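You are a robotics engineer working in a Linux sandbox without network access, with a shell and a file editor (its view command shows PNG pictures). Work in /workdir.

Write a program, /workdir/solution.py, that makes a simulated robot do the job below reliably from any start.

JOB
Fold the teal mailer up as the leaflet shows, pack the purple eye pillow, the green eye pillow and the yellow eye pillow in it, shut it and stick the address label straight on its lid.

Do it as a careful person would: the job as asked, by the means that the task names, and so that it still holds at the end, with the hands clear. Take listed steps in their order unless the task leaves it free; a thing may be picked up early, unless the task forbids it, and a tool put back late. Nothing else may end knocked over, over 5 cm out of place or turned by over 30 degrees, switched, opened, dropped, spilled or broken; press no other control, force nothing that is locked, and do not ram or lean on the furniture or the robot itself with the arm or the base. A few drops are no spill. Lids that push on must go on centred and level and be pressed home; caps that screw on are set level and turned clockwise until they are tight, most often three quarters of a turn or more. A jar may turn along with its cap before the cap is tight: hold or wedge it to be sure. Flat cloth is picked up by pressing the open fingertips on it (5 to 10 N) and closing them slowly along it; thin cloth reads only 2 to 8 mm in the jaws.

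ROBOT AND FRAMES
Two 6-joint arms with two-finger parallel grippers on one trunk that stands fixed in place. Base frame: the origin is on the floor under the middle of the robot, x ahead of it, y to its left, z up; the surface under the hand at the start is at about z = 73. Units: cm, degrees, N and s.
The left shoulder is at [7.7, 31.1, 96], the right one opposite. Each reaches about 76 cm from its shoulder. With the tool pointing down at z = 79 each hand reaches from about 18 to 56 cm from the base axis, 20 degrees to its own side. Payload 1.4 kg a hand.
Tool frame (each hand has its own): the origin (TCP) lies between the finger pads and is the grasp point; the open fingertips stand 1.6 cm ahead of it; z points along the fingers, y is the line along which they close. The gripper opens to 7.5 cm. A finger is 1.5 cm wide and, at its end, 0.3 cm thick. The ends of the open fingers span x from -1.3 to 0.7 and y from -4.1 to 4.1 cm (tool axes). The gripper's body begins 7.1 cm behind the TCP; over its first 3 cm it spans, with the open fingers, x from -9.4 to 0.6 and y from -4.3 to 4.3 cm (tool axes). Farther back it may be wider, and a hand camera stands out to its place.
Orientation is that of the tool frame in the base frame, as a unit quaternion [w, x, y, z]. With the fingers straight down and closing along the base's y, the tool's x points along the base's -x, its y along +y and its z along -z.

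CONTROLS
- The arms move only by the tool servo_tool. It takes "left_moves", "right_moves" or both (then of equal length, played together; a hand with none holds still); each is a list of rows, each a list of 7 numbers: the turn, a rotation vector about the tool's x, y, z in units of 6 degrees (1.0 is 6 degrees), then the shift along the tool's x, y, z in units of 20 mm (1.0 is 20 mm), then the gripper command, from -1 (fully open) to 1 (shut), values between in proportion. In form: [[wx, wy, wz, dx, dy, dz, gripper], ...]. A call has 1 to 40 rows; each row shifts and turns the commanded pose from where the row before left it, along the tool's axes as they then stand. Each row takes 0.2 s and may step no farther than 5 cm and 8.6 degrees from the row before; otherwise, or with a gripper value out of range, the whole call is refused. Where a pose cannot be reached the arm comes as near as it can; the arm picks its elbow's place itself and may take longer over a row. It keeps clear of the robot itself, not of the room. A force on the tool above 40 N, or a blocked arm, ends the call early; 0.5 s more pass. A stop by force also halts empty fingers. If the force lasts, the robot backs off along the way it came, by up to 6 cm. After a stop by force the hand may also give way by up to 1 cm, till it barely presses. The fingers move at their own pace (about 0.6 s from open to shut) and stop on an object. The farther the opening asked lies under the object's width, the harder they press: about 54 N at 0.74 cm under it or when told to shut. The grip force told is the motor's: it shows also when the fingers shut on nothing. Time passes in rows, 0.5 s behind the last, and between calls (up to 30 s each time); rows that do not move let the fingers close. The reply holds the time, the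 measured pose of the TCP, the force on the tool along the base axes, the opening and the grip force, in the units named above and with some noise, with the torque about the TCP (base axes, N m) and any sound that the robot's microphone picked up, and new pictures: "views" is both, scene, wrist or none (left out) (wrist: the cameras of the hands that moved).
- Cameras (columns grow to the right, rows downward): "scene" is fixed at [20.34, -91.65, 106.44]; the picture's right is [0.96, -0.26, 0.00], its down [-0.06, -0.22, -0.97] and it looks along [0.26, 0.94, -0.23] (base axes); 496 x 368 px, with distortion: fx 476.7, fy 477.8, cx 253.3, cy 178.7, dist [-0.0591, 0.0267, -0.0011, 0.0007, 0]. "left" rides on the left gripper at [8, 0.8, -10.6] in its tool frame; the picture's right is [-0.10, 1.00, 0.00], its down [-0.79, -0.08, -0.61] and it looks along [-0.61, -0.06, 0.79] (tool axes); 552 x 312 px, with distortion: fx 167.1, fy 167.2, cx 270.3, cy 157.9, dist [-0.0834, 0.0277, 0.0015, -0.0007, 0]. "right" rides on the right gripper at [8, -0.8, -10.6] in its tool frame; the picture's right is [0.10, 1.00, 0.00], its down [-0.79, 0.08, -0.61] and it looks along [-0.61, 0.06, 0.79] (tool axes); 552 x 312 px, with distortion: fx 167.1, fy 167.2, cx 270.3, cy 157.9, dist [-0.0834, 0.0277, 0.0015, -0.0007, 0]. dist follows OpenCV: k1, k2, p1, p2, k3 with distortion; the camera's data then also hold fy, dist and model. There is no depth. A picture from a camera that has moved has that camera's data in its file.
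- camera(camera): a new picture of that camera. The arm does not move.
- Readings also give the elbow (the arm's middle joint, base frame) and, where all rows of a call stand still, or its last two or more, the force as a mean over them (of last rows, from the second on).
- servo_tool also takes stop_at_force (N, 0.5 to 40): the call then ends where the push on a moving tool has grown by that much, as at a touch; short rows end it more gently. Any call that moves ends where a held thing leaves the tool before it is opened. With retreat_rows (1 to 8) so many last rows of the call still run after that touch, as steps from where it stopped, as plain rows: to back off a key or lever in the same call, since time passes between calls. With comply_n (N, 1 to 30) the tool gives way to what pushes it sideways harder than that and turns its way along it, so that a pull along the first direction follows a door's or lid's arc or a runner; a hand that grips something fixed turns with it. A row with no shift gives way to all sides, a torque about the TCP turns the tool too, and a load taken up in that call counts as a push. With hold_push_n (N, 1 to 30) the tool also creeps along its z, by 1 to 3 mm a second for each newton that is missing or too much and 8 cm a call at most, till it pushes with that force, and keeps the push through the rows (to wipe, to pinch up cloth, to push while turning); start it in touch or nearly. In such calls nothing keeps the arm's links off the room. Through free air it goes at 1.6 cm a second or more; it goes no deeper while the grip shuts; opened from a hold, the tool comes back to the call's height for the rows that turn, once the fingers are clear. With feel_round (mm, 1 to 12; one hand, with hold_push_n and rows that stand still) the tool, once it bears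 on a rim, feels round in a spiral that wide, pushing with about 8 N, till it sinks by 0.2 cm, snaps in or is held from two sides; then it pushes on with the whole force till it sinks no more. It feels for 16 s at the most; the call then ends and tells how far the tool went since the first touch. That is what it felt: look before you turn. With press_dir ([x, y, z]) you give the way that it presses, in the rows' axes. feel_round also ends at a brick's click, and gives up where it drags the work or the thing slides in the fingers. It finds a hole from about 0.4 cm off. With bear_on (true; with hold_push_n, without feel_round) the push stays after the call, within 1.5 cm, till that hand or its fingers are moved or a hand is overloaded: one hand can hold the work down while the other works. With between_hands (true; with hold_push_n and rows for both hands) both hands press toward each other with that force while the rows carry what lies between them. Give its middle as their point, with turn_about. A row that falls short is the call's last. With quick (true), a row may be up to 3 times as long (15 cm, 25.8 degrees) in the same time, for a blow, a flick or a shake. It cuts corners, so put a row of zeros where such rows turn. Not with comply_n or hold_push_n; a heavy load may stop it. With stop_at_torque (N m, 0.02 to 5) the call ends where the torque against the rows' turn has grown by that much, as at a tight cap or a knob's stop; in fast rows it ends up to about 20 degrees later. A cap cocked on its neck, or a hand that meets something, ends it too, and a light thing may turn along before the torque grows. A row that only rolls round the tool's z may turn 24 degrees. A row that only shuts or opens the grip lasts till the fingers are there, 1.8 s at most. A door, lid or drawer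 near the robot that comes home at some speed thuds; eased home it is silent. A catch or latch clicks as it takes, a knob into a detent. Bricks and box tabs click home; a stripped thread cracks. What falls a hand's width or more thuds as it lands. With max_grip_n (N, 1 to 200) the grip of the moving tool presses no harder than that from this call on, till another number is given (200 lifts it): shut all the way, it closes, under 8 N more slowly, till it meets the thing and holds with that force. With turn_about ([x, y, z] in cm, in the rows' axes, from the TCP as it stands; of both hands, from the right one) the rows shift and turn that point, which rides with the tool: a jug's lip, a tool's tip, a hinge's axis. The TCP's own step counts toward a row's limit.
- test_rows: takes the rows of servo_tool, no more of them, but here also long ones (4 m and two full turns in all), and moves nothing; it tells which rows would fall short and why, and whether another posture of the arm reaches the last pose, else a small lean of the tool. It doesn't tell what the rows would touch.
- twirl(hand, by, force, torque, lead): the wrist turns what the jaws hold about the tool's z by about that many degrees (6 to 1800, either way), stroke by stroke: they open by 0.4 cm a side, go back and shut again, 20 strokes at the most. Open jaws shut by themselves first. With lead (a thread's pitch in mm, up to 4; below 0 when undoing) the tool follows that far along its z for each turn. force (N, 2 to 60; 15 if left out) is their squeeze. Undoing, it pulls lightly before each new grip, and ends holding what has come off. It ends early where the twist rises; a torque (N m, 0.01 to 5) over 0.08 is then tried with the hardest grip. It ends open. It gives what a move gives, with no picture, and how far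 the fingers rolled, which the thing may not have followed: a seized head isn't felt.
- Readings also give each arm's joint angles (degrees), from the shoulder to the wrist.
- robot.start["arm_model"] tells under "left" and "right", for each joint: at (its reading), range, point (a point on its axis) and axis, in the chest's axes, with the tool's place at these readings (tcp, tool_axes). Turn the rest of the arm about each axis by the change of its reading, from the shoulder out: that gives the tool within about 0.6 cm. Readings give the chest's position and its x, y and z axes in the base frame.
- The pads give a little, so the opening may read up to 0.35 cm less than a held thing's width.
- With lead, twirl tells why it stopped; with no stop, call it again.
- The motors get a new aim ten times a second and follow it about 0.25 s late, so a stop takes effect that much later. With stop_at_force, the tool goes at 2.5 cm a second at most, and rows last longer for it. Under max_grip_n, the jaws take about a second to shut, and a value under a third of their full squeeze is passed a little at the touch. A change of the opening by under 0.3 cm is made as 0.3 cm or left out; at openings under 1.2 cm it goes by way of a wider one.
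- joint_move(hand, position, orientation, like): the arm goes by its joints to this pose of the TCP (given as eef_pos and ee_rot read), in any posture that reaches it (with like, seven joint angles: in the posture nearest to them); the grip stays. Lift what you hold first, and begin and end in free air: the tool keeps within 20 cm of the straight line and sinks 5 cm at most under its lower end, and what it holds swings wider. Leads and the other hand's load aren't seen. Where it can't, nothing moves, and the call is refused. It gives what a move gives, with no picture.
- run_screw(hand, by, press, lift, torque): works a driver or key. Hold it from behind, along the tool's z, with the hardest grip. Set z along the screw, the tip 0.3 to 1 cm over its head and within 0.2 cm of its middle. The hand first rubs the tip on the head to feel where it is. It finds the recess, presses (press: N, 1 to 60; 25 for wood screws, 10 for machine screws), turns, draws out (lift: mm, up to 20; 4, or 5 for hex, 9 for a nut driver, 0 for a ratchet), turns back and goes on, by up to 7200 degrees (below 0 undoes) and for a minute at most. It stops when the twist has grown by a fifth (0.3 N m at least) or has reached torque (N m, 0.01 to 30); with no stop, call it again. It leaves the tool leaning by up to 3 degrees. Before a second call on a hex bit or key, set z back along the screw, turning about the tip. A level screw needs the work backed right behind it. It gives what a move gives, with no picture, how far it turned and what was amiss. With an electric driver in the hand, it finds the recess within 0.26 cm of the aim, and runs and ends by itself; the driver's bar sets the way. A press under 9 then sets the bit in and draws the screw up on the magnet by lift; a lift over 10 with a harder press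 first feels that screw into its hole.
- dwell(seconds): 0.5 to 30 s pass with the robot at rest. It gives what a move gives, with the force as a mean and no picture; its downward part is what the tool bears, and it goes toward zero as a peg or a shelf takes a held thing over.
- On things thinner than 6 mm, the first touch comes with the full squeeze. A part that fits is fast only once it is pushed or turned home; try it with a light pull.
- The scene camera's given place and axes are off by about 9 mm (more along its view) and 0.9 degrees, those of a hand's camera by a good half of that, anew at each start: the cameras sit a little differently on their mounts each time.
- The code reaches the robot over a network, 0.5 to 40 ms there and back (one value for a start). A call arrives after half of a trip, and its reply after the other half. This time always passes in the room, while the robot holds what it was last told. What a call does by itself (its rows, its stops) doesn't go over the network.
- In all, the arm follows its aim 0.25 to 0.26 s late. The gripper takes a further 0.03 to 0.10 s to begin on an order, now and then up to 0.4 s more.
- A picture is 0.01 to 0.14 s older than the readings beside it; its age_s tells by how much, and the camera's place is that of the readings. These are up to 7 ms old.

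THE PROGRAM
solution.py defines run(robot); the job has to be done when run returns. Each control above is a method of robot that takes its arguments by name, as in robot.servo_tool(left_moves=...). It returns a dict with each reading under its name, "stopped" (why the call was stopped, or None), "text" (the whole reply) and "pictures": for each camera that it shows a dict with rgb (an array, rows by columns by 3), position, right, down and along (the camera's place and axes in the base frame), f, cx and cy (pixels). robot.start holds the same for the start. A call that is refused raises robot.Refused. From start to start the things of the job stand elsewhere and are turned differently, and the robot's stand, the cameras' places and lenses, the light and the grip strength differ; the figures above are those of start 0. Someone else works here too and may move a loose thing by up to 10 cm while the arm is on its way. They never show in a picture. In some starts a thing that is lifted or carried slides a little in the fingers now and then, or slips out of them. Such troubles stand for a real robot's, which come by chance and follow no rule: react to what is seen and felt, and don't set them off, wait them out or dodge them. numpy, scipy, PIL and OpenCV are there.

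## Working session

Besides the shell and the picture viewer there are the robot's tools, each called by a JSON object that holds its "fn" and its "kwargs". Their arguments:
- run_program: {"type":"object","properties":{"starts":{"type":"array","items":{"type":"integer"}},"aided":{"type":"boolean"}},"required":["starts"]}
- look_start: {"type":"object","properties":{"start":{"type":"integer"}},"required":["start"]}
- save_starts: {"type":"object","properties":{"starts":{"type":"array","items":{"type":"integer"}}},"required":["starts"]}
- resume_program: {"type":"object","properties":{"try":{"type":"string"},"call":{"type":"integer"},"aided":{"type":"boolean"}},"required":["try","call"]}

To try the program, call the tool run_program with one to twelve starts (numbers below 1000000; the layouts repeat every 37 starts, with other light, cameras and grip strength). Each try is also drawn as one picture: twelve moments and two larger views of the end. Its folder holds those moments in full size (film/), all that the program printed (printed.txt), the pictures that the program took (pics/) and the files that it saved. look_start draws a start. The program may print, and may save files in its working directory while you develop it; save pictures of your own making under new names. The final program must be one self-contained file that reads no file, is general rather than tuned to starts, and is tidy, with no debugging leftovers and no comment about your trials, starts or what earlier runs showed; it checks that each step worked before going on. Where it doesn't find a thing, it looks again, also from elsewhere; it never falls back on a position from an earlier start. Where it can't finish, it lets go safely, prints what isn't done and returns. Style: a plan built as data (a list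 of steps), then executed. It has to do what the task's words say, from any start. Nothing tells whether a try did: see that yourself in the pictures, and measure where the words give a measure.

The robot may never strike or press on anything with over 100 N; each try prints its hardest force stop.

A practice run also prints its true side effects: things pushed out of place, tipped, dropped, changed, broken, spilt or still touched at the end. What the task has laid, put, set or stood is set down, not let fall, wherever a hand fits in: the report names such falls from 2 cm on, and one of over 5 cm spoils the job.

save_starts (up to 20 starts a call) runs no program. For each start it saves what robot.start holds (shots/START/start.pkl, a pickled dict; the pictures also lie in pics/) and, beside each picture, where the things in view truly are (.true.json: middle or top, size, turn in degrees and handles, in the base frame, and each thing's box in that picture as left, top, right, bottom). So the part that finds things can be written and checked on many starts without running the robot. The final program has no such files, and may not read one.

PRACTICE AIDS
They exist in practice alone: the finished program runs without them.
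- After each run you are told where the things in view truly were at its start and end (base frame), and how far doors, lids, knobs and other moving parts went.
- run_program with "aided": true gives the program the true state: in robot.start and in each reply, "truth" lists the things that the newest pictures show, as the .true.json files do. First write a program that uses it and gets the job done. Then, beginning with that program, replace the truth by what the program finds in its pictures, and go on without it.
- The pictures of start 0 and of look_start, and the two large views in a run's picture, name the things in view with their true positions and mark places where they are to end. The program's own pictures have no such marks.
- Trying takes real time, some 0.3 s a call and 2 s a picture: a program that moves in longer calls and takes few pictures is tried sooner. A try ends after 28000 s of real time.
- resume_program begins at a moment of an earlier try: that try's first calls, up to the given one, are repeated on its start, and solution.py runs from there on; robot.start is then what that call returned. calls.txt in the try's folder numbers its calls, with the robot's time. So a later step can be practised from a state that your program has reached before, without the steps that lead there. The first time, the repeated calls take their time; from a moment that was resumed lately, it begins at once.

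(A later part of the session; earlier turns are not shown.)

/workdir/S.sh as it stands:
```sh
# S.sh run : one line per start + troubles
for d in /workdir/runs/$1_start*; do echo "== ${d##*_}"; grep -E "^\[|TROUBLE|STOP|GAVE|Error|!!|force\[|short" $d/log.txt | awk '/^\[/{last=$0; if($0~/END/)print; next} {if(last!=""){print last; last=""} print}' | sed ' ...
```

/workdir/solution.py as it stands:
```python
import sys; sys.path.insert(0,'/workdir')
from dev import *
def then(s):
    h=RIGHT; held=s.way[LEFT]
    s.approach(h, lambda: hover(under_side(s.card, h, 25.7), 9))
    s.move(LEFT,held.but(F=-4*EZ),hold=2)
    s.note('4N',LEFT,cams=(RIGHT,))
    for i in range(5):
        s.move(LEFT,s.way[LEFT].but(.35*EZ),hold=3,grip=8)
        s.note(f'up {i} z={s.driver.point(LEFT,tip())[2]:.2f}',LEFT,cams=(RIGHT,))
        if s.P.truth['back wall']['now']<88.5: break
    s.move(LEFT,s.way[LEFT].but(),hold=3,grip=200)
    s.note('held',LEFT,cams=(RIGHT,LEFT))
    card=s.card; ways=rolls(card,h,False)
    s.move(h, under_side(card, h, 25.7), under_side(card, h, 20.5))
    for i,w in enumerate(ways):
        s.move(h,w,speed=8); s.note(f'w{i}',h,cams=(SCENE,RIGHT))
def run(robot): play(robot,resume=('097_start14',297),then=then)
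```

{"fn": "resume_program", "kwargs": {"try": "097_start14", "call": 297, "aided": true}}

```text
start 14: the program ran to its end; ended at 474 s after 49 calls; force stops 0; side effects: order box left front ear is still touched; order box left back ear is still touched; picture: runs/102_start14/film.png
truly, at the start (base frame, cm): teal mailer middle [43.4, -1.7, 73.1], turned -124.0 degrees; eye pillow middle [34.2, 34.3, 73.9], turned -34.0 degrees; teal mailer inside top [43.7, -2.0, 73.3], turned -124.0 degrees; eye pillow middle [57.4, 36.8, 73.9], turned 136.0 degrees; eye pillow middle [68.7, 22.3, 73.9], turned 37.0 degrees; address label middle [51.5, -42.4, 80.5], turned -81.0 degrees; teal mailer left front ear middle [42.9, 14.9, 73.1], turned to -0.0 degrees (shut 90.0, open 0.0); teal mailer right front ear middle [27.7, -7.4, 73.1], turned to -0.0 degrees (shut 90.0, open 0.0); teal mailer front wall middle [35.2, 3.8, 73.1], turned to 0.0 degrees (shut 90.0, open 0.0); teal mailer right wall top middle [33.4, -16.4, 73.1], turned to 0.0 degrees (shut 90.0, open 0.0); teal mailer right outer wall middle [35.4, -13.4, 73.1], turned to 0.0 degrees (shut 90.0, open 0.0); teal mailer right inner wall middle [31.4, -19.3, 73.1], turned to 0.0 degrees (shut 90.0, open 0.0); teal mailer left outer wall middle [51.3, 9.9, 73.1], turned to 0.0 degrees (shut 90.0, open 0.0); teal mailer left wall top middle [53.3, 12.9, 73.1], turned to 0.0 degrees (shut 90.0, open 0.0); teal mailer left inner wall middle [55.3, 15.8, 73.1], turned to 0.0 degrees (shut 90.0, open 0.0); foam insert middle [41.7, 48.5, 75.3], turned -89.0 degrees
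truly, at the end (base frame, cm): teal mailer middle [41.5, -7.7, 73.4], turned -88.0 degrees; eye pillow middle [34.2, 34.3, 73.9], turned -34.0 degrees; eye pillow middle [57.4, 36.8, 73.9], turned 136.0 degrees; eye pillow middle [68.7, 22.3, 73.9], turned 37.0 degrees; address label middle [51.5, -42.4, 80.5], turned -81.0 degrees; teal mailer right front ear middle [37.9, -18.6, 76.5], turned to 87.5 degrees (shut 90.0, open 0.0); teal mailer left front ear middle [37.2, 2.6, 77.0], turned to 88.6 degrees (shut 90.0, open 0.0); teal mailer left outer wall middle [41.0, 6.4, 73.7], turned to 0.0 degrees (shut 90.0, open 0.0); teal mailer left back ear middle [44.8, 2.8, 76.7], turned to 88.9 degrees (shut 90.0, open 0.0); teal mailer right back ear middle [45.4, -18.3, 76.2], turned to 87.4 degrees (shut 90.0, open 0.0); teal mailer right outer wall middle [41.9, -21.8, 73.2], turned to 1.4 degrees (shut 90.0, open 0.0); teal mailer left wall top middle [40.9, 9.9, 73.8], turned to 0.0 degrees (shut 90.0, open 0.0); teal mailer right wall top middle [42.0, -25.4, 73.2], turned to -0.3 degrees (shut 90.0, open 0.0); teal mailer right inner wall middle [42.1, -28.0, 75.4], turned to 44.2 degrees (shut 90.0, open 0.0); teal mailer left inner wall middle [40.8, 13.5, 73.9], turned to -0.0 degrees (shut 90.0, open 0.0); teal mailer front wall middle [34.5, -8.0, 76.6], turned to 84.8 degrees (shut 90.0, open 0.0)
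truly, parts that move: teal mailer left front ear turns from 90 (shut) to 0 (open) degrees: -0 at the start, -0 to 89.5 on the way, 88.6 at the end; teal mailer right front ear turns from 90 (shut) to 0 (open) degrees: -0 at the start, -0 to 87.9 on the way, 87.5 at the end; teal mailer front wall turns from 90 (shut) to 0 (open) degrees: 0 at the start, 0 to 86.6 on the way, 84.8 at the end; teal mailer right wall top turns from 90 (shut) to 0 (open) degrees: 0 at the start, -0.3 to 7.2 on the way, -0.3 at the end; teal mailer right outer wall turns from 90 (shut) to 0 (open) degrees: 0 at the start, 0 to 14 on the way, 1.4 at the end; teal mailer right inner wall turns from 90 (shut) to 0 (open) degrees: 0 at the start, 0 to 69.3 on the way, 44.2 at the end; teal mailer left outer wall turns from 90 (shut) to 0 (open) degrees: 0 at the start, 0 to 0 on the way, 0 at the end; teal mailer left wall top turns from 90 (shut) to 0 (open) degrees: 0 at the start, 0 to 0 on the way, 0 at the end
```

```bash
cd /workdir; cat runs/102_start14/log.txt
```

```text
   look#0 r  207/15 [41.1 -7.7  1.2] err [ 0.2 -0.   0.6]  front=87(81) back=92 Lfe=90 Lbe=90 Lw=16 Ri=42(47) 
   note#2 4N [41.  -7.7  0.6] 0 front=87 back=92 Lw=16 Ri=42
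       left err [-0.8  0.3 -0.6] rot [0.9 1.6 0.1] o 0.22 F [-1.  1.  4.]
   note#3 up 0 z=73.55 [41.  -7.7  0.6] 0 front=86 back=92 Lw=16 Ri=42
       left err [-0.8  0.4 -0.9] rot [1.1 1.6 0.2] o 0.28 F [ 1. -1.  1.]
   note#4 up 1 z=73.61 [40.9 -7.7  0.6] 0 front=86 back=92 Lw=16 Ri=42
       left err [-0.9  0.5 -1.2] rot [1.3 1.9 0.2] o 0.28 F [ 0. -0.  0.]
   note#5 up 2 z=73.77 [40.8 -7.6  1.6] 0 front=86 back=91 Lw=16 Ri=42
       left err [-1.1  0.6 -1.3] rot [1.5 2.3 0.1] o 0.28 F [ 1. -0.  0.]
   note#6 up 3 z=73.95 [40.7 -7.4  1.6] 1 front=85 back=91 Lw=16 Ri=42
       left err [-1.2  0.7 -1.5] rot [1.8 2.7 0.1] o 0.28 F [ 1. -1. -0.]
   note#7 up 4 z=74.18 [40.5 -7.3  1.6] 1 front=85 back=91 Lw=16 Ri=42
       left err [-1.4  0.9 -1.6] rot [2.1 3.2 0.1] o 0.28 F [1. 0. 0.]
   note#8 held [40.4 -7.3  1.6] 1 front=85 back=91 Lw=16 Ri=42
       left err [-1.4  1.  -1.7] rot [2.1 3.4 0.2] o 0.22 F [-2.  2. -0.]
   note#10 w0 [40.4 -7.3  1.6] 1 front=85 Ro=3 Ri=49
       right err [ 0.  -0.2  0. ] rot [ 0.2  0.5 -0.1] o 0.0 F [-2.  0.  1.]
   note#12 w1 [40.4 -7.3  1.6] 1 front=85 Ro=11 Rt=4 Ri=54
       right err [-0.1 -0.  -0.2] rot [-0.2  0.6 -0. ] o 0.0 F [ 2. -1. -1.]
   note#14 w2 [40.4 -7.2  1.6] 1 Ro=14 Rt=7 Ri=69 Rw=-5
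       right err [-0.2 -0.2 -0.3] rot [-0.6  0.5 -0.3] o 0.0 F [ 1. -2. -0.]
   note#16 w3 [40.4 -7.2  1.6] 1 Ri=44 Rw=-5
       right err [-0.1  0.2 -0.1] rot [0.  0.4 0.2] o 0.0 F [ 1. -1. -0.]
   note#18 w4 [40.4 -7.2  1.6] 1 Ri=44 Rw=-5
       right err [-0.3  0.3 -0. ] rot [0.5 0.5 0.6] o 3.0 F [ 0. -1. -0.]
   note#20 w5 [40.4 -7.2  1.6] 1 Ri=44 Rw=-5
       right err [-0.5  0.1 -0.4] rot [0.  0.8 0.2] o 6.5 F [-0.  1.  0.]
   note#22 w6 [40.4 -7.2  1.6] 1 Ri=44 Rw=-5
       right err [-0.4 -0.  -0.5] rot [-0.1  1.3  0.3] o 5.3 F [ 2. -1. -1.]
   note#24 w7 [40.4 -7.2  1.6] 1 Ri=44 Rw=-5
       right err [-1.4  0.1 -1.1] rot [-0.5  3.2  0.9] o 6.0 F [-1.  0. -0.]
   note#26 w8 [40.4 -7.2  1.6] 1 Ri=44 Rw=-5
       right err [-1.5  0.  -1.1] rot [-0.2  3.3  1. ] o 5.0 F [-1. -0.  0.]
   note#28 w9 [40.4 -7.2  1.6] 1 front=85 Ri=44
       right err [-1.2  0.1 -0.8] rot [-0.1  2.4  1.2] o 3.2 F [0. 1. 0.]
```

```bash
cd /workdir; for r in 091_start5 097_start3 097_start4 097_start9 097_start10; do echo "== $r"; grep -E -A1 "rolled|latch|click|STOP|force\[" runs/$r/log.txt | grep -E "rolled|latch|click|STOP|force\[|err \[" | grep -v "look#" | cut -c1-150 | head -34; done
```

```text
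== 091_start5
   note#92 rolled [40.9  2.4  0.4] 0 Lfe=89 Lbe=90 Rfe=90 Rbe=90 Ro=90 Rt=11 Ri=131
       right err [-0.3  0.2  0.3] rot [0.1 0.1 0.5] o 3.23 F [-2. -1.  2.]
    STOP stopped in row 2 (right hand): the held thing left the tool; the comma of 3
   latch False [1.32]
   note#94 latched [41.3  2.5  0.4] 0 Lfe=89 Lbe=90 Rfe=90 Rbe=90 Ro=90 Rt=58 Ri=112
   note#98 rolled [41.3  2.5  0.4] 0 Lfe=89 Lbe=90 Rfe=89 Rbe=90 Ro=88 Rt=44 Ri=107
       right err [-0.7 -0.1 -0.4] rot [-0.8  1.2  0.3] o 3.23 F [-1. -1.  1.]
   latch False [0.86]
   note#100 latched [41.4  2.4  0.4] 0 Lfe=90 Lbe=90 Rfe=90 Rbe=90 Ro=90 Rt=58 Ri=110
   note#104 rolled [41.4  2.4  0.4] 0 Lfe=90 Lbe=90 Rfe=89 Rbe=90 Ro=88 Rt=50 Ri=100
       right err [-0.9 -0.  -0.4] rot [-0.8  1.9  1. ] o 3.23 F [-1. -1.  1.]
   latch False [0.82]
   note#106 latched [41.4  2.4  0.4] 0 Lfe=90 Lbe=90 Rfe=90 Rbe=90 Ro=90 Rt=61 Ri=110
   note#124 rolled [42.   2.5 -1.6] 0 Lfe=88 Lbe=89 Rfe=89 Rbe=90 Ro=88 Rt=50 Ri=101
       right err [-0.9  0.2 -0.5] rot [-0.4  1.8  0.9] o 3.2 F [-1. -1.  2.]
   latch False [0.82]
   note#126 latched [42.   2.5 -1.6] 0 Lfe=88 Lbe=89 Rfe=90 Rbe=90 Ro=89 Rt=58 Ri=109
   note#130 rolled [42.   2.5 -1.6] 0 Lfe=88 Lbe=89 Rfe=89 Rbe=90 Ro=88 Rt=52 Ri=99
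       right err [-0.8  0.1 -0.5] rot [-0.2  1.7  0.6] o 3.23 F [-2.  0.  1.]
    !! heard: click, click
   latch True [0.82]
   note#132 latched [42.1  2.5 -0.6] 0 Lfe=88 Lbe=89 Rfe=90 Rbe=90 Ro=90 Rt=78 Ri=101
   note#138 rolled [42.4  2.1 -2.6] 0 Lfe=90 Lbe=90 Lo=90 Lt=99 Li=41 Lw=4 Rfe=90 Rbe=90 Ro=90 Rt=79 Ri=102
       left err [ 0.5 -0.3  0.6] rot [-0.5 -1.5 -0.2] o 3.2 F [0. 0. 5.]
    force[478] left [-13.   3.  29.]
    force[479] left [-13.   3.  29.]
    force[480] left [-12.   4.  28.]
    force[481] left [-12.   4.  29.]
   latch False [1.58]
   note#140 latched [42.9  1.6 -4.6] 0 Lfe=90 Lbe=90 Lo=90 Lt=69 Li=110 Lw=4 Rfe=90 Ro=90 Rt=79 Ri=102
   note#146 rolled [42.8  1.7 -3.6] 0 front=87 Lfe=89 Lbe=89 Lo=88 Lt=70 Li=82 Rfe=90 Rbe=90 Ro=90 Rt=79 Ri=102
       left err [-0.8  0.4 -0.5] rot [ 0.8  1.7 -0.3] o 3.23 F [-2.  2.  1.]
    !! heard: click, click
   latch True [0.86]
== 097_start3
    STOP stopped in row 13 (right hand): the held thing left the tool; the comm of 13
   note#88 rolled [39.9  1.5  1.4] 0 Rfe=85 Ro=23 Rt=10 Ri=68
       right err [ 2.1 -4.7  0.4] rot [-9.1 -3.6 -5.7] o 3.3 F [  4. -10.   5.]
   latch False [0.3, 0.3]
   note#90 latched [39.6  1.8 -0.6] 0 Rfe=85 Ro=20 Rt=10 Ri=72
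   note#96 rolled [39.6  1.8 -0.6] 0 Rt=10 Ri=137
       right err [ 0.  -0.3 -0.1] rot [-1.1  0.1 -0.2] o 3.17 F [ 0. -1.  2.]
    STOP stopped in row 4 (right hand): the held thing left the tool; the comma of 6
   latch False [0.85, 0.85]
   note#98 latched [39.7  1.6 -0.6] 0 Rt=59 Ri=108
   note#102 rolled [39.7  1.6 -0.6] 0 Rt=51 Ri=100
       right err [-0.7 -0.2 -0.5] rot [-0.7  1.4  0.6] o 3.23 F [ 0. -0.  2.]
   latch False [0.82, 0.82]
   note#104 latched [39.7  1.5 -0.6] 0 Rt=61 Ri=109
    STOP stopped in row 13 (right hand): the held thing left the tool; the comm of 13
   note#122 rolled [39.9  0.7  2.4] 0 Rt=37 Ri=115
       right err [-0.6  0.2 -0.4] rot [0.2 1.4 0.9] o 3.08 F [-1. -1.  2.]
    !! heard: click, click
   latch True [0.82, 0.82]
   note#124 latched [39.7  0.6  1.4] 0 
   note#130 rolled [41.2 -8.  -1.6] 0 Lt=100 Li=37 Lw=4
       left err [ 0.2 -0.6  0.9] rot [-1.1 -0.9 -0.4] o 3.19 F [-0.  0.  4.]
    !! heard: click, click
   latch True [1.44, 0.92]
   note#132 latched [41.2 -7.9 -0.6] 0 Lw=4
== 097_start4
    STOP stopped in row 13 (right hand): the held thing left the tool; the comm of 13
   note#99 rolled [42.8  4.5  7.2] 0 Rfe=86 Ro=23 Rt=10 Ri=68 Rw=-6
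       right err [ 2.8 -4.5  0.7] rot [-7.7 -5.2 -5.9] o 3.33 F [ 5. -9.  6.]
   latch False [0.31, 0.31]
   note#101 latched [42.7  4.6  6.2] 0 Rfe=86 Ro=24 Rt=10 Ri=68 Rw=-6
   note#105 rolled [41.8  3.3  3.2] 0 Rt=11 Ri=132 Rw=-7
       right err [ 0.6 -0.8  0.4] rot [-1.8 -1.2 -1.1] o 3.22 F [ 0. -2.  4.]
    STOP stopped in row 4 (right hand): the arm was blocked; the commanded pose of 4
== 097_start9
   note#112 rolled [41.  -1.5 -0.4] 0 Rt=10 Ri=138
       right err [ 0.   0.1 -0.1] rot [-0.5  0.1  0.2] o 3.0 F [-0. -1.  3.]
    STOP stopped in row 6 (right hand): the held thing left the tool; the comma of 6
    STOP stopped in row 4 (right hand): the arm was blocked; the commanded pose of 4
    !! heard: click, click
   note#124 rolled [41.5 -1.9 -1.4] 0 Lt=99 Li=44 Rt=82 Ri=98
       left err [ 0.3 -0.2  0.6] rot [-0.  -0.7 -0. ] o 3.12 F [0. 1. 5.]
    !! heard: click, click
   latch True [1.57, 0.85]
   note#126 latched [41.4 -1.8  0.6] 0 Rt=83 Ri=97
== 097_start10
    STOP stopped in row 13 (right hand): the held thing left the tool; the comm of 13
   note#99 rolled [39.2  8.6  1.4] 0 Rt=9 Ri=134
       right err [0.3 0.1 0.5] rot [-0.1 -1.  -0. ] o 3.08 F [-0. -2.  2.]
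   latch False [1.39, 0.94]
   note#101 latched [39.3  8.6  1.4] 0 Rt=61 Ri=111
    STOP stopped in row 11 (right hand): the held thing left the tool; the comm of 13
   note#105 rolled [39.9  9.   3.4] 0 Rfe=105 Ro=86 Rt=-10 Ri=129
       right err [0.2 0.7 1.8] rot [ 3.  -0.  -0.1] o 4.1 F [-5. -8. 10.]
   latch False [3.47, 3.47]
   note#107 latched [40.2  9.1  4.4] 0 Rfe=101 Ro=86 Rt=-5 Ri=128
   note#113 rolled [40.2  9.1  4.4] 0 Ri=137
       right err [-0.7 -0.   0.6] rot [0.3 1.5 0.5] o 3.58 F [-2. -3.  5.]
   latch False [3.1, 3.1]
   note#115 latched [40.5  9.2  5.4] 0 Rt=-5 Ri=143
   note#133 rolled [40.2  9.   3.4] 0 Rbe=97 Ro=83 Rt=35 Ri=94
       right err [2.  1.9 3.6] rot [ 3.6 -5.9  0.2] o 3.17 F [-2. -1.  8.]
   latch False [0.0, 0.0]
   note#135 latched [40.2  9.   3.4] 0 Ro=82 Rt=25 Ri=100
   note#141 rolled [40.2  8.9  2.4] 0 Rt=35 Ri=116
       right err [-0.8 -0.1 -0.5] rot [-0.7  1.3  0.7] o 3.28 F [ 0. -1.  2.]
    force[425] right [-2.  0. 30.]
    force[426] right [-2. -3. 31.]
   latch False [0.85, 0.85]
   note#143 latched [40.4  9.   3.4] 0 Rt=55 Ri=112
   note#147 rolled [40.7  9.2  4.4] 0 Rfe=111 Rbe=110 Rt=4 Ri=114
       right err [-0.   0.7  2. ] rot [ 1.2 -0.2  0.5] o 3.74 F [-6. -6. 13.]
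    STOP stopped in row 6 (right hand): the held thing left the tool; the comma of 6
    !! heard: click, click
    STOP stopped in row 4 (right hand): the arm was blocked; the commanded pose of 4
   note#165 rolled [39.   8.4  1.4] 0 Rt=87
       right err [-1.   0.1 -0.7] rot [-0.6  2.   1.1] o 3.2 F [-2. -3.  0.]
   latch False [0.9, 0.9]
   note#167 latched [39.1  8.4  1.4] 0 
   note#171 rolled [39.1  8.4  1.4] 0 
```

```bash
cd /workdir; ls runs | tr '\n' ' ' | cut -c1-2600; echo; ls old; grep -l -i "fric\|drag" runs/*/printed.txt 2>/dev/null | head -20; ls runs/097_start3 | head -8
```

```text
003_start0 004_start0 005_start0 006_start0 007_start0 008_start30 009_start30 010_start30 011_start30 012_start6 013_start6 014_start30 015_start30 016_start30 017_start30 018_start30 019_start30 020_start30 021_start30 022_start30 023_start30 024_start30 025_start12 025_start30 025_start6 026_start30 027_start30 028_start30 029_start30 030_start30 031_start30 032_start30 033_start30 034_start30 035_start30 036_start30 037_start30 038_start30 039_start30 040_start30 041_start30 042_start30 043_start30 044_start30 045_start30 046_start30 047_start30 048_start30 049_start30 050_start30 051_start30 052_start30 053_start30 054_start30 055_start30 056_start30 057_start30 058_start30 059_start30 060_start30 061_start30 062_start30 063_start30 064_start30 065_start30 066_start30 067_start30 068_start30 069_start30 070_start30 071_start30 072_start30 073_start30 074_start30 075_start30 076_start30 077_start30 078_start30 079_start1 079_start20 079_start23 079_start26 079_start5 079_start8 080_start12 080_start2 080_start27 080_start30 080_start33 080_start5 081_start27 082_start27 083_start33 084_start33 085_start27 086_start2 087_start12 088_start30 089_start12 089_start2 089_start27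 089_start30 089_start33 089_start5 090_start27 091_start12 091_start30 091_start5 092_start12 093_start5 094_start5 095_start5 096_start5 097_start10 097_start11 097_start13 097_start14 097_start16 097_start17 097_start3 097_start4 097_start7 097_start9 098_start14 099_start14 100_start14 101_start14 102_start14 

box.py
core.py
flat.py
mock.py
ops.py
ops3.py
ops4.py
ops_048.py
ops_075.py
calls.txt
film
film.png
log.txt
look028.pkl
look030.pkl
look032.pkl
look034.pkl
```

```bash
cd /workdir; cat src/8a_survey.py
```

```text
# ---------------------------------------------------------------- finding the things and making room

# Joint angles, alike for both arms, from which the hand cameras see the table in many different ways.
SURVEY = [(0, 21, 112, 69, 40, -85), (26, 42, 83, 15, 42, -79), (11, 19, 141, -41, 70, -100),
          (63, 19, 138, -35, 144, -43), (26, 4, 123, 54, 113, -95), (61, 49, 84, 74, 141, -70),
          (9, 19, 143, -24, 36, 101), (62, 6, 102, 55, 111, 58), (33, 63, 36, 80, 51, 33), (-4, 46, 68, 82, 71, 38)]
UPRIGHT = {'front': 90, 'back': 90}
ROLLED = {h: {f'{h} {name}': 90 for name in ('outer', 'top', 'inner', 'front ear', 'back ear')} for h in HANDS}
TRAY = {**UPRIGHT, **ROLLED[LEFT], **ROLLED[RIGHT]}
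# For each part of the work: its waypoints, the creases that are bent by then, and the x that suit it, best first.
PARTS = {'flat': (flat_work, {}, (37, 35.5, 34, 32.5)),
         'front': (front_work, {'back': 70}, (41, 42.5, 39.5)),
         RIGHT: (lambda card: side_work(card, RIGHT), UPRIGHT, (41, 39.5, 42.5)),
         LEFT: (lambda card: side_work(card, LEFT), {**UPRIGHT, **ROLLED[RIGHT]}, (41, 39.5, 42.5)),
         'pack': (pack_work, TRAY, (39.5, 41, 38)),
         'lid': (lid_work, TRAY, (48, 46.5, 45)),
         'shut': (shut_work, TRAY, (43.5, 45, 42))}


def balls_round(points, radius):
    return np.c_[points, np.full(len(points), radius)]


class Surveyor(Worker):
    """Finds the things and decides where each part of the work is done."""

    def survey(self):
        """Picture the flat card from many sides and calibrate the arms and cameras on it."""
        self.card, self.blocks = None, {'things': Block((45, 0, TABLE + 3), 0, (60, 140, 10), 0)}
        self.home(*HANDS)
        shots = [self.eyes.shoot(camera) for camera in (SCENE, *HANDS)]
        for h in HANDS:
            for q in SURVEY:
                self.go(h, Way(*self.arm[h].true(vec(*q), np.zeros(len(ERROR_SPREAD)))))
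                shots.append(self.eyes.shoot(h))
            self.home(h)
        shots += [self.eyes.shoot(camera) for camera in (*HANDS, SCENE)]
        self.eyes.reset()
        card = find_flat([self.eyes.view(shot) for shot in shots[-3:]])
        self.require(card, 'the mailer is not in sight')
        card, agree = self.eyes.calibrate(shots[::-1], card)
        counts = [sum(a for shot, a in zip(shots[::-1], agree) if shot.camera == h) for h in HANDS]
        self.require(min(sum(agree[:3]), sum(agree[-3:])) >= 2 and min(counts) >= 8, 'the pictures do not agree')
        self.find_things([self.eyes.view(shot) for shot in shots], card)

    def scan(self, h):
        """Views of the table on the side of a hand."""
        views = []
        for x, y, tilt, lean in ((30, 22, 0, 0), (34, 40, -15, 0), (46, 38, -35, -5), (46, 16, -35, 5)):
            self.go(h, Way(vec(x, SIDE[h] * y, 95), Card(0, 0, 0).ori(tilt, SIDE[h] * lean)))
            views += self.views(h)
        return views

    def seek(self, name, views=()):
        """Find a pillow or the label anywhere on its side of the table, from other places if need be."""
        for _ in range(3):
            if views and name == 'label':
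                found = find_label(views, vec(50, -36, TABLE + FEEDER[2]), 30)
            else:
                found = views and find_pillow(views, name, vec(44, 22, TABLE + PILLOW[2] / 2), 38)
            if found:
                return found
            views = self.scan(RIGHT if name == 'label' else LEFT)
        raise Trouble(f'the {name} {"" if name == "label" else "pillow "}is not in sight')

    def find_things(self, views, card):
        blocks = {name: self.seek(name, views) for name in (*COLOURS, 'label')}
        leftmost = max(blocks[colour].centre[1] for colour in COLOURS)
        reach = max(card.cloud()[:, 0].max() + 1, 65)
        blocks.update(feeder=feeder_under(blocks['label']), leaflet=Block((reach + 10.3, -2, 83), 0, (20, 44, 20), 0),
                      foam=find_foam(views) or Block((40, leftmost + 12, TABLE + 2), 0, FOAM))
        self.card, self.blocks = card, blocks

    def fixed(self):
        return {name: block for name, block in self.blocks.items() if name not in COLOURS}

    def crowding(self, part, places):
        """How much room the card and the hands lack for a part of the work, with the card at each place."""
        work, angles, _ = PARTS[part]
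        card, turns, shifts = Card(0, 0, 0).copy(angles=angles), rot(EZ, places[:, 2]), places[:, None] * (1, 1, 0)
        points = card.cloud()[::5] @ flip(turns) + shifts
        lack = sum(4 * np.maximum(1.5 - block.distance(points).min(1), 0) ** 2 for block in self.fixed().values())
        for h, ways in work(card).items():
            p = np.array([way.point() for way in ways]) @ flip(turns) + shifts
            R = turns[:, None] @ np.array([way.R for way in ways])
            Q = self.arm[h].solve(p.reshape(-1, 3), R.reshape(-1, 3, 3))
            room = clearance(self.arm[h].balls(Q, 2), blocks=self.fixed())
            room['table'] = np.minimum(Arm.margin(Q) - 4, (Q[:, 2] - 40) / 2) / 4
            lack = lack + (np.maximum(.5 - np.array(list(room.values())), 0) ** 2).sum(0).reshape(len(p), -1).sum(1)
        return lack

    def choose_sites(self):
        """The folding keeps to the right of the room that the pillows need."""
        last = None
        for part, (_, _, xs) in PARTS.items():
            places = vec(*itertools.product(xs, range(-14, 15, 2), (0, -8, 8, -16)))
            x, y, yaw = places.T
            liked = min(self.blocks['foam'].centre[1] - 50, 1) if part not in ('pack', 'lid', 'shut') else 1
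            cost = .03 * (x - xs[0]) ** 2 + .006 * (y - liked) ** 2 + .004 * yaw ** 2
            cost += .3 * (places != last).any(1) + (0 if last is None else .004 * (yaw - last[2]) ** 2)
            last = self.sites[part] = places[(self.crowding(part, places) + cost).argmin()]

    def needed_room(self):
        """Balls that fill what the card and the left hand will take up low over the table."""
        cards, balls = [self.card.copy((self.card.place() + self.sites['flat']) / 2)], []
        for part in ('flat', 'front', RIGHT, LEFT):
            work, angles, _ = PARTS[part]
            cards.append(Card(*self.sites[part]).copy(angles=angles))
            for way in work(cards[-1])[LEFT]:
                balls.append(np.column_stack(self.arm[LEFT].balls(self.arm[LEFT].joints(way), way.o)[:2]))
        balls = np.vstack(balls + [balls_round(card.cloud(), .8) for card in cards])
        return balls[balls[:, 2] - balls[:, 3] < TABLE + 4]

    def parking(self, colour, balls):
        """Free places for a pillow, best first, each with the room that it leaves to the balls."""
        others = [block for name, block in self.blocks.items() if name != colour]
        points, spots = self.card.cloud(), []
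        for x, y, yaw in itertools.product(np.arange(35, 57., 1.5), np.arange(14, 52., 2), (90, 0)):
            spot = Block((x + 2 * (yaw == 0), y, TABLE + PILLOW[2] / 2), yaw, PILLOW, 0)
            rim = spot.centre + vec(*itertools.product((-6, -3, 0, 3, 6), (-4.2, 0, 4.2), (0,))) @ spot.R.T
            if (min(block.distance(rim).min() for block in others) > .7 and spot.distance(points).min() > 1.5
                    and y < self.blocks['foam'].centre[1]):
                spots.append((min((spot.distance(balls[:, :3]) - balls[:, 3]).min(), 1.5), spot))
        return sorted(spots, key=lambda found: .06 * found[1].centre[0] + .2 * (found[1].yaw == 0) - found[0])

    def clear_pillows(self):
        """Lay aside the pillows that would be in the way."""
        balls = self.needed_room()
        for _ in range(2):
            for colour in sorted(COLOURS, key=lambda colour: self.blocks[colour].centre[0]):
                room = (self.blocks[colour].distance(balls[:, :3]) - balls[:, 3]).min()
                spots = [spot for left, spot in self.parking(colour, balls) if left > room + 1] if room < 0 else []
                if spots:
                    self.transfer(colour, spots[:6], 55) or self.drag(colour)

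    def pillow_grips(self, colour, spots, steepest):
        """How to grip a pillow and how to set it down at one of the spots; None if there is no room for that."""
        pillow, card = self.blocks.pop(colour), self.card.raised()

        def take(*grip):
            return [pillow_grip(pillow, *grip).but(z * EZ) for z in (0, 4)]

        def put(spot, *grip):
            return [pillow_grip(spot, *grip).but(z * EZ, o=6.3) for z in (0, 4)]

        found = None
        for tilt in (t for t in (0, -10, 10, -20, 20, -32, 32, -44, 44, -55, 55) if abs(t) <= steepest):
            grip, room = self.choose(LEFT, take, (0, 180), [tilt], [0], (0, 8, -8), (0, 14, -14), card=card)
            if room > 0:
                goal, room = self.choose(LEFT, put, spots, (180, 0), [tilt], [0], (0, -8, 8, -12, 12), card=card)
                if room > 0:
                    found = grip, put(*goal)[0].but(o=0), goal[0]
                    break
        self.blocks[colour] = pillow
        return found

    def see_pillow(self, colour):
        """Look closely at a pillow; tells whether it still lies where it was thought to."""
        before = self.blocks[colour]
        now = find_pillow(self.views(LEFT), colour, before.centre, 15) or self.seek(colour)
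        now.yaw = before.yaw + wrap(now.yaw - before.yaw, 180)
        self.blocks[colour] = Block(now.centre, now.yaw, PILLOW, 0)
        return norm(now.centre - before.centre) < 1.5 and abs(now.yaw - before.yaw) < 8

    def transfer(self, colour, spots, steepest):
        """Take a pillow to one of the spots; False if it cannot be gripped for that."""
        for _ in range(4):
            found = self.pillow_grips(colour, spots, steepest)
            if not found:
                return False
            grip, goal, spot = found
            self.go(LEFT, pillow_grip(self.blocks[colour], *grip).but(7 * EZ))
            if self.see_pillow(colour) and self.carry_pillow(colour, pillow_grip(self.blocks[colour], *grip), goal):
                self.blocks[colour] = spot
                return True
        raise Trouble(f'the {colour} pillow keeps getting away')

    def carry_pillow(self, colour, way, goal):
        """Tells whether the pillow stayed in the fingers until it was set down."""
        def holds():
            return abs(self.gap(LEFT, 5.1) - 5.2) < .8

        self.move(LEFT, way.but(3 * EZ), way.but(.3 * EZ))
        self.driver.settle(LEFT, .25)
        self.move(LEFT, way, way.but(o=0), hold=6, grip=12)
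        self.move(LEFT, way.but(4.5 * EZ, o=0), speed=12)
        pillow, walled = self.blocks.pop(colour), self.card.raised() is not None
        try:
            if holds():
                self.arm[LEFT].load = pillow_balls(pillow, way)
                self.go(LEFT, goal.but(vec(0, 0, TABLE + 9.5 - goal.p[2] if walled else 4.5)))
            arrived = holds()
            if arrived:
                self.move(LEFT, goal.but(1.5 * EZ), goal, speed=7)
                self.driver.settle(LEFT, .25)
                arrived = holds()
        finally:
            self.arm[LEFT].load, self.blocks[colour] = np.zeros((0, 5)), pillow
        self.move(LEFT, self.way[LEFT].but(o=6.3), hold=2)
        self.move(LEFT, self.way[LEFT].but(self.way[LEFT].R[:, 2] * (-8 if walled else -4)), grip=200)
        if not arrived:
            self.blocks[colour] = self.seek(colour)
        return arrived

    def drag(self, colour):
        """Draw a pillow that cannot be gripped where it lies towards the middle of the left arm's reach."""
        def make(along, tilt, roll):
            pillow = self.blocks[colour]
            heading = np.degrees(np.arctan2(*(pillow.centre - self.arm[LEFT].base)[1::-1]))
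            R = rot(EZ, heading) @ rot(EY, tilt) @ rot(EZ, roll) @ DOWN
            return [Way(pillow.centre + pillow.R @ vec(along, 0, PILLOW[2] / 2 + z), R, 0, tip()) for z in (4, .6)]

        goal = vec(42, self.blocks['foam'].centre[1] - 15, TABLE)
        nearer = np.sign((goal - self.blocks[colour].centre) @ self.blocks[colour].R[:, 0])
        grip, _ = self.choose(LEFT, make, (3 * nearer, 0), (0, -20, -35, -50, 20), (0, 30, -30))
        self.go(LEFT, make(*grip)[0])
        self.see_pillow(colour)
        way, towards = make(*grip)[1].but(-.6 * EZ), (goal - self.blocks[colour].centre) * (1, 1, 0)
        shift = unit(towards) * min(norm(towards), 9)
        self.move(LEFT, way.but(2 * EZ), way, way.but(F=-3 * EZ), way.but(shift, F=-3 * EZ), speed=5)
        self.lift(LEFT, 6 * EZ)
        self.blocks[colour].centre += shift
        self.see_pillow(colour)
```

```bash
cd /workdir; head -c 1500 runs/025_start30/printed.txt; ls runs/025_start30; for r in 003_start0 004_start0 005_start0 006_start0 007_start0 008_start30; do echo "== $r"; head -c 700 runs/$r/printed.txt; done; sh S.sh 097 | cut -c1-200 | head -70
```

```text
calls.txt
film
film.png
fr.pkl
pics
printed.txt
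solution.py
state2.pkl
== 003_start0
/workdir/runs/003_start0 ['.link', 'solution.py', 'printed.txt', 'pics'] solution.py
no import No module named 'kin'
['stopped', 'text', 'clock', 'left_eef_pos', 'left_ee_rot', 'left_ft_force', 'left_torque', 'left_opening', 'left_grip_force', 'left_joint angles', 'left_elbow', 'right_eef_pos', 'right_ee_rot', 'right_ft_force', 'right_torque', 'right_opening', 'right_grip_force', 'right_joint angles', 'right_elbow', 'chest position', 'chest axes', 'truth', 'pictures', 'arm_model']
[{'name': 'teal mailer', 'centre': [36.6, -9.5, 73.1], 'size': [21.6, 13.3, 0.3], 'yaw': -86.0, 'tilt': 0, 'foot_top_z': [73.0, 73.3]}, {'name': 'eye pillow', 'centre': [33.2, 30.1, 73.9], 'size': [5.4, 11.8, 1.8],== 004_start0
== 005_start0
== 006_start0
== 007_start0
== 008_start30
Traceback (most recent call last):
  File "solution.py", line 12, in run
    b.goto(left=[(tcp(W(2.5,25,14),RL),RL,7.5),(tcp(W(2.5,-2,1.5),RL),RL,7.5)],right=[P(-13.9,12),P(-13.9,1)])
    ~~~~~~^^^^^^^^^^^^^^^^^^^^^^^^^^^^^^^^^^^^^^^^^^^^^^^^^^^^^^^^^^^^^^^^^^^^^^^^^^^^^^^^^^^^^^^^^^^^^^^^^^^^
  File "/workdir/lib.py", line 66, in goto
    r=s.move(**kw)
  File "/workdir/lib.py", line 42, in move
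    if e>0.3 or a>1.5: log('   UNREACHABLE',h,p,q,e,a); raise RuntimeError('unreach== start10
[279] t=429 6.7 lock_side right
 STOP row 13 (right hand): the held thing left the tool; the comm of 13
 STOP row 11 (right hand): the held thing left the tool; the comm of 13
 TROUBLE the right side wall does not lock []
[388] t=564 6.7 lock_side right
 force[425] right [-2. 0. 30.]
 force[426] right [-2. -3. 31.]
 STOP row 6 (right hand): the held thing left the tool; the comma of 6
 !! heard: click, click
 STOP row 4 (right hand): the arm was blocked; the commanded pose of 4
 TROUBLE row 4 (right hand): the arm was blocked; the commanded pose is now the measured one [1.1, 1.1]
[505] t=720 6.7 lock_side right
 force[580] right [ 1. -0. 32.]
 force[581] right [ 1. -0. 32.]
 TROUBLE the right side wall does not lock []
GAVE UP 1142 s real
== start11
[116] t=195 3.1 raise_back
 STOP row 6 (left hand): the held thing left the tool; the comman of 12
[288] t=453 6.7 lock_side right
 TROUBLE the right side wall does not lock []
[408] t=602 6.7 lock_side right
 TROUBLE the right side wall does not lock []
[511] t=736 6.7 lock_side right
 force[576] right [-3. -4. 30.]
 TROUBLE the right side wall does not lock []
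GAVE UP 1169 s real
== start13
[103] t=172 3.0 prise left left wing
 STOP row 7 (left hand): the arm was blocked (hand on something o of 7
 TROUBLE row 7 (left hand): the arm was blocked (hand on something outside); the commanded pose is now the measured one []
[123] t=188 3.0 prise left left wing
 STOP row 7 (left hand): the arm was blocked (hand on something o of 7
 TROUBLE row 7 (left hand): the arm was blocked (hand on something outside); the commanded pose is now the measured one []
[141] t=203 3.0 prise left left wing
 STOP row 7 (left hand): the arm was blocked (hand on something o of 7
 TROUBLE row 7 (left hand): the arm was blocked (hand on something outside); the commanded pose is now the measured one []
GAVE UP 243 s real
== start14
[129] t=206 3.1 raise_back
 STOP row 8 (left hand): the held thing left the tool; the comman of 12
[297] t=450 6.7 lock_side right
 TROUBLE the right side wall does not lock []
[386] t=555 6.7 lock_side right
 TROUBLE the right side wall does not lock []
[461] t=643 6.4 hold_ears
 STOP row 4 (left hand): the force on the tool passed its limit a of 4
 TROUBLE row 4 (left hand):  40 N
GAVE UP 874 s real
== start16
[52] t=78 1.0 clear_pillows
 STOP row 1 (left hand): the held thing left the tool; the comman of 1
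 TROUBLE the purple pillow keeps getting away []
 !! right hand out of reach, approached as far as the arm can: row 12 (row 12: the arm would meet the robot's body; short by 1.0 c
 TROUBLE a pose is out of reach []
 !! right hand out of reach, approached as far as the arm can: row 1 (row 1: the arm would meet the robot's body; short by 0.8 cm 
 TROUBLE a pose is out of reach []
GAVE UP 168 s real
== start17
[83] t=154 2.0 prise right right inner
 TROUBLE the right inner panel stands at 1 degrees []
[144] t=212 2.0 prise right right inner
 TROUBLE the right inner panel stands at 1 degrees []
[204] t=269 2.0 prise right right inner
 TROUBLE the right inner panel stands at 1 degrees []
GAVE UP 370 s real
== start3
[248] t=395 6.7 lock_side right
 STOP row 13 (right hand): the held thing left the tool; the comm of 13
```

```bash
cd /workdir; cat runs/025_start30/solution.py | cut -c1-220; for r in 005_start0 006_start0 007_start0 009_start30 010_start30; do echo "== $r"; ls runs/$r | tr '\n' ' '; cut -c1-200 runs/$r/solution.py | head -30; done 2>&1 | head -110; grep -n -i "drag\|slide\|def straighten\|def place" old/*.py | head -20
```

```text
import sys; sys.path.insert(0,'/workdir')
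from ops import *
def run(robot):
    b=Bot(robot); rng=np.random.default_rng(1); D=[]
    for i in range(44):
        if i%4==0:
            c={h:W(A(rng.uniform(30,46),SIDE[h]*rng.uniform(16,26),rng.uniform(88,92)),rot(EX,SIDE[h]*rng.uniform(-45,15))@rot(EY,rng.uniform(-35,0))@rot(EZ,rng.uniform(-40,40))@DOWN,7.5,joint=True) for h in HANDS}; w=c
        else:
            k=(0,1,1,.25)[i%4]; w={h:b.way[h].but(d=rng.normal(size=3)*1.2*k,R=rv(rng.normal(size=3)*.06*k)@b.way[h].R) for h in HANDS}
        q0=dict(b.qw); b.move(**w,speed=(20,10,4,4)[i%4]); q1={h:b.q(h) for h in HANDS}
        if i%4==1: b.wait(1.5)
        D.append({h:(q0[h],b.qw[h],b.arm[h].inverse(*b.cmd[h]),q1[h],b.q(h),b.force(h)) for h in HANDS})
    pickle.dump(D,open('fr.pkl','wb'))
== 005_start0
calls.txt film film.png log.txt pics printed.txt rec.pkl solution.py import sys; sys.path.insert(0,'/workdir')
from lib import *
def run(robot):
    b=Bot(robot); c,M=mailer(b.truth); U,V=M[:,0],M[:,1]
    W=lambda u,v,z: c+M@np.array([u,v,z])
    RL=frame(-EZ*np.cos(.4)-V*np.sin(.4),x=-U)
    b.goto(left=[(tcp(W(4,25,14),RL),RL,0),(tcp(W(4,8,3),RL),RL,0)],right=[(b.cmd['right'][0]+[0,-8,-4],b.cmd['right'][1],7.5)]*2)
    b.move(left=[(tcp(W(4,8,-2.5),RL),RL,0)],speed=3)
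    t=np.radians(20)
    RR=frame(U*np.sin(t)-EZ*np.cos(t),x=-V)
    s=np.sign(RR[:,1]@-U)
    P=lambda u,z,R=RR,o=7.5: (tcp(W(u,-7,z),R,s*o/2),R,o)
    log('s',s,b.arm['right'].ik(*P(-14.5,0)[:2]))
    b.goto(right=[P(-14.3,12),P(-14.3,2)])
    b.state('r above',('scene','right'))
    for z in (1,0.5,0,-0.5):
        b.move(right=[P(-14.3,z)],speed=3,hold=2); log(z,b.pose('right')[0],b.force('right'))
    b.state('r down',('right',))
    for u in (-13.5,-13,-12.5,-12):
        b.move(right=[P(u,-0.3)],speed=3,hold=2); log(u,b.pose('right')[0],b.force('right'))
    b.state('r push',('right',))
    b.move(right=[P(-11.8,1.5)],speed=3,hold=2)
    b.state('r lift',('right',))
    b.move(right=[P(-10.5,2.5)],speed=3,hold=2)
    b.state('r lift',('right','scene'))
== 006_start0
calls.txt film film.png log.txt pics printed.txt rec.pkl solution.py import sys; sys.path.insert(0,'/workdir')
from lib import *
def run(robot):
    b=Bot(robot); c=np.array([36.8,-10,73.]);M=rot(EZ,4.3); U,V=M[:,0],M[:,1]
    W=lambda u,v,z: c+M@np.array([u,v,z])
    t=np.radians(8)
    RR=frame(U*np.sin(t)-EZ*np.cos(t),x=-V)
    s=1
    P=lambda u,z,R=RR,o=7.5: (tcp(W(u,-7,z),R,s*o/2),R,o)
    def rep(*a): log(*a,M.T@(tipof(b,'right',3.75)-c),b.force('right'))
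    b.goto(right=[P(-13.8,1)])
    for z in (0.6,0.4,0.2,0.1,0,-0.1):
        b.move(right=[P(-13.8,z)],speed=3); rep(z)
        if b.force('right')[2]>2.5: break
    z+=0.1
    for u in (-13.4,-13,-12.6,-12.2,-11.8):
        b.move(right=[P(u,z)],speed=3); rep(u)
    b.state('r push',('right',))
    for u,z in((-11.8,0.5),(-11.7,1),(-11.5,2)):
        b.move(right=[P(u,z)],speed=3);rep(u,z)
    b.state('r lift',('right',))
    b.move(right=[P(-10.,2.5)],speed=3);rep()
    b.state('r lift',('right','scene'))
== 007_start0
calls.txt film film.png log.txt pics printed.txt rec.pkl solution.py import sys; sys.path.insert(0,'/workdir')
from lib import *
def run(robot):
    b=Bot(robot); c,M=mailer(b.truth); U,V=M[:,0],M[:,1]
    W=lambda u,v,z: c+M@np.array([u,v,z])
    RL=frame(-EZ*np.cos(.15)-U*np.sin(.15),x=-U)
    t=np.radians(20)
    RR=frame(U*np.sin(t)-EZ*np.cos(t),x=-V)
    s=1
    P=lambda u,z,R=RR,o=7.5: (tcp(W(u,-3,z),R,s*o/2),R,o)
    b.goto(left=[(tcp(W(5,25,14),RL),RL,7.5),(tcp(W(5.5,-1,1.5),RL),RL,7.5)],right=[P(-13.9,12),P(-13.9,1)])
    b.move(left=[(tcp(W(5.5,-1,-3),RL),RL,7.5)],speed=3)
    def rep(*a): log(*a,M.T@(tipof(b,'right',3.75)-c),b.force('right'))
    b.state('pin',('scene',))
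    for z in (0.6,0.4,0.2,0.1,0,-0.1):
        b.move(right=[P(-13.9,z)],speed=3); rep(z)
        if b.force('right')[2]>2.5: break
    z+=0.1
    for u in (-13.4,-13,-12.5,-12,-11.5,-11):
        b.move(right=[P(u,z)],speed=3); rep(u)
    b.state('r push',('right',))
    for u,z in((-11,0.3),(-11,0.6),(-11,1),(-11,2)):
        b.move(right=[P(u,z)],speed=3);rep(u,z)
    b.state('r lift',('right',))
    b.move(right=[P(-10.,2.5)],speed=3);rep()
    b.state('r lift',('right','scene'))
== 009_start30
calls.txt film film.png hist.pkl log.txt pics printed.txt rec.pkl solution.py import sys; sys.path.insert(0,'/workdir')
from lib import *
def run(robot):
    b=Bot(robot); c,M=mailer(b.truth); U,V=M[:,0],M[:,1]
    W=lambda u,v,z: c+M@np.array([u,v,z])
    RL=frame(-EZ*np.cos(.3)-V*np.sin(.3),x=V)
    t=np.radians(20)
    RR=frame(U*np.sin(t)-EZ*np.cos(t),x=-V)
    s=1
    P=lambda u,z,R=RR,o=7.5: (tcp(W(u,-3,z),R,s*o/2),R,o)
    RL=frame(-EZ*np.cos(.25)-V*np.sin(.25),x=V)
    b.goto(left=[(tcp(W(4.5,25,14),RL),RL,2.5),(tcp(W(4.5,-2,1.5),RL),RL,2.5)],right=[P(-13.9,12),P(-13.9,1)])
    b.move(left=[(tcp(W(4.5,-2,-3),RL),RL,2.5)],speed=3)
    def rep(*a): log(*a,M.T@(tipof(b,'right',3.75)-c),b.force('right'))
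    b.state('pin',('scene',))
    for z in (0.6,0.4,0.2,0.1,0,-0.1):
        b.move(right=[P(-13.9,z)],speed=3); rep(z)
        if b.force('right')[2]>2.5: break
    z+=0.1
    for u in (-13.4,-13,-12.5,-12,-11.5,-11):
        b.move(right=[P(u,z)],speed=3); rep(u)
    b.state('r push',('right',))
    for u,z in((-11,0.3),(-11,0.6),(-11,1),(-11,2)):
        b.move(right=[P(u,z)],speed=3);rep(u,z)
    b.state('r lift',('right',))
    b.move(right=[P(-10.,2.5)],speed=3);rep()
    b.state('r lift',('right','scene'))
== 010_start30
calls.txt film film.png hist.pkl log.txt pics printed.txt rec.pkl solution.py import sys; sys.path.insert(0,'/workdir')
from lib import *
def run(robot):
    b=Bot(robot); c=np.array([36.7,-.6,73.]);M=rot(EZ,2); U,V=M[:,0],M[:,1]
old/ops_075.py:249:    def slide(s,h,x,y):
old/ops_075.py:250:        b=s.b; s.tag='slide'; w=W(s.box.P(-1,SIDE[h]*10.46,3),s.ori(-42),2.6,tip()); s.go(**{h:w.but(d=s.box.D(-1.5,0,6))}); b.move(**{h:w}); b.move(**{h:w.but(o=0)},hold=3,max_grip_n=200)
```

```bash
cd /workdir; head -24 runs/097_start14/log.txt | cut -c1-200; cat src/1_geometry.py | sed -n 1,127p
```

```text
[0] t=0 0.0 survey
   card [ 42.4  -1.2 -34.4] true [ 43.4  -1.7 -34. ] {'purple': (33, 34, 56), 'green': (57, 37, 44), 'yellow': (68, 22, -52), 'label': (51, -42, 7), 'feeder': (54, -42, 7), 'leaflet': (84, -2, 0), 'fo
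[52] t=78 0.1 choose_sites
   sites {'flat': [37.0, -2.0, 0.0], 'front': [41.0, -8.0, 0.0], 'right': [41.0, -8.0, 0.0], 'left': [41.0, -8.0, 0.0], 'pack': [39.5, 0.0, 0.0], 'lid': [48.0, 0.0, 0.0], 'shut': [45.0, 0.0, 8.0]}
[52] t=78 1.0 clear_pillows
[52] t=78 1.1 home left
[53] t=92 2.0 prise right right inner
   look#26 r  282/6 [ 42.3  -1.1 -34.4] err [-0.   0.1 -0. ]   
   pinch True [6.5, 6.5, 6.22, 6.16, 6.16, 6.16, 6.14, 6.12]
   look#28 r  281/5 [ 42.1  -1.5 -34.3] err [0.1 0.  0.1]  Ri=20 
   look#30 r  288/4 [ 42.1  -1.5 -34.2] err [0.  0.  0.2]  Ri=20 
   pinch True [6.08, 6.08, 6.02, 5.72, 5.5, 5.5, 5.18, 5.08]
   look#32 r  282/3 [ 41.5  -2.1 -34. ] err [0.1 0.1 0.4]  Ri=43 
[93] t=160 2.1 lay_straight
   look#34 r  316/4 [ 41.5  -2.2 -33.9] err [0.1 0.  0.5]  Ri=43 
   look#36 r  335/2 [37.1 -2.  -0.1] err [ 0.1 -0.1  0.2]  Ri=44(49) 
   gaps [0.2, 0.2]
[102] t=171 3.0 prise left left wing
   look#38 l  285/1 [37.1 -1.8 -0.2] err [0.  0.1 0.2]  Ri=44(49) 
   pinch False [5.88, 5.88, 5.58, 4.02]
   look#40 l  268/0 [36.9 -1.6  1.3] err [0.  0.3 0.7]  Lw=5 Ri=44(49) 
   look#42 l  284/0 [36.9 -1.5  1.3] err [0.  0.3 0.7]  Lw=5 Ri=44(49) 
   pinch True [5.38, 5.38, 5.34, 4.92]
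   look#44 l  282/1 [36.9 -1.5  1.9] err [-0.   0.1  0.3]  Lw=16 Ri=44(48) 
"""Fold the teal mailer, pack the three eye pillows in it, shut it and label it.

The flat mailer first serves as a calibration pattern for the arms and cameras. From then on a hinged model of the
card is fitted to the pictures after each step. Lengths are in cm, angles in degrees and forces in N.
"""
import collections
import contextlib
import copy
import itertools
import re

import cv2
import numpy as np
from scipy.optimize import minimize
from scipy.spatial import cKDTree
from scipy.spatial.transform import Rotation

TABLE = 73.0
LEFT, RIGHT = HANDS = 'left', 'right'
SIDE = {LEFT: 1, RIGHT: -1}
OTHER = {LEFT: RIGHT, RIGHT: LEFT}
EX, EY, EZ = np.eye(3)
ZERO = np.zeros(3)
DOWN = np.diag([-1., 1, -1])


class Trouble(Exception):
    """A step did not work."""


# ---------------------------------------------------------------- geometry

def vec(*values):
    return np.array(values, float)


def sind(a):
    return np.sin(np.radians(a))


def cosd(a):
    return np.cos(np.radians(a))


def norm(v):
    return np.linalg.norm(v, axis=-1)


def unit(v):
    v = np.asarray(v, float)
    return v / (norm(v)[..., None] + 1e-12)


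def wrap(a, period=360):
    return (a + period / 2) % period - period / 2


def ramp(x, *pairs):
    """The polyline through x0, y0, x1, y1, ... at x."""
    return np.interp(x, pairs[::2], pairs[1::2])


def from_rotvec(v):
    return Rotation.from_rotvec(np.array(v, float)).as_matrix()


def to_rotvec(R):
    return Rotation.from_matrix(R).as_rotvec()


def rot(axis, degrees):
    return from_rotvec(np.multiply.outer(np.radians(degrees), unit(axis)))


def flip(R):
    return np.swapaxes(R, -1, -2)


def apply(R, v):
    return (R @ np.asarray(v, float)[..., None])[..., 0]


def frame(z, x=None, y=None):
    """The orientation with this z axis whose x (or y) axis lies nearest to the one given."""
    z = unit(z)
    y = unit(np.cross(z, x) if y is None else y - z * (y @ z))
    return np.column_stack([np.cross(y, z), y, z])


def tip(y=0., x=-.3):
    """A point at the end of the fingers, in the tool frame."""
    return vec(x, y, 1.55)


class Way:
    """A waypoint: the tool point `at` is at p, with orientation R and opening o, exerting force F and torque T."""

    def __init__(self, p, R, o=None, at=ZERO, F=ZERO, T=ZERO, joint=False):
        self.p, self.R, self.o, self.at, self.F, self.T, self.joint = p, R, o, at, F, T, joint

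    def point(self, at=ZERO):
        return self.p + self.R @ (at - self.at)

    def but(self, shift=ZERO, **changes):
        way = copy.copy(self)
        way.__dict__.update({'p': self.p + shift, 'joint': False, **changes})
        return way

    def slack(self, shift=ZERO, **changes):
        return self.but(shift, **{'F': ZERO, 'T': ZERO, **changes})

    def turned(self, about, R):
        return self.but(p=about + R @ (self.p - about), R=R @ self.R)


class Block:
    """An obstacle, to be passed at a distance of `room`."""

    def __init__(self, centre, yaw, size, room=1.):
        self.centre, self.yaw, self.half, self.room = vec(*centre), yaw, vec(*size) / 2, room
        self.R = rot(EZ, yaw)

    def distance(self, points):
        d = np.abs((points - self.centre) @ self.R) - self.half
        return norm(np.maximum(d, 0)) + np.minimum(d.max(-1), 0)
```

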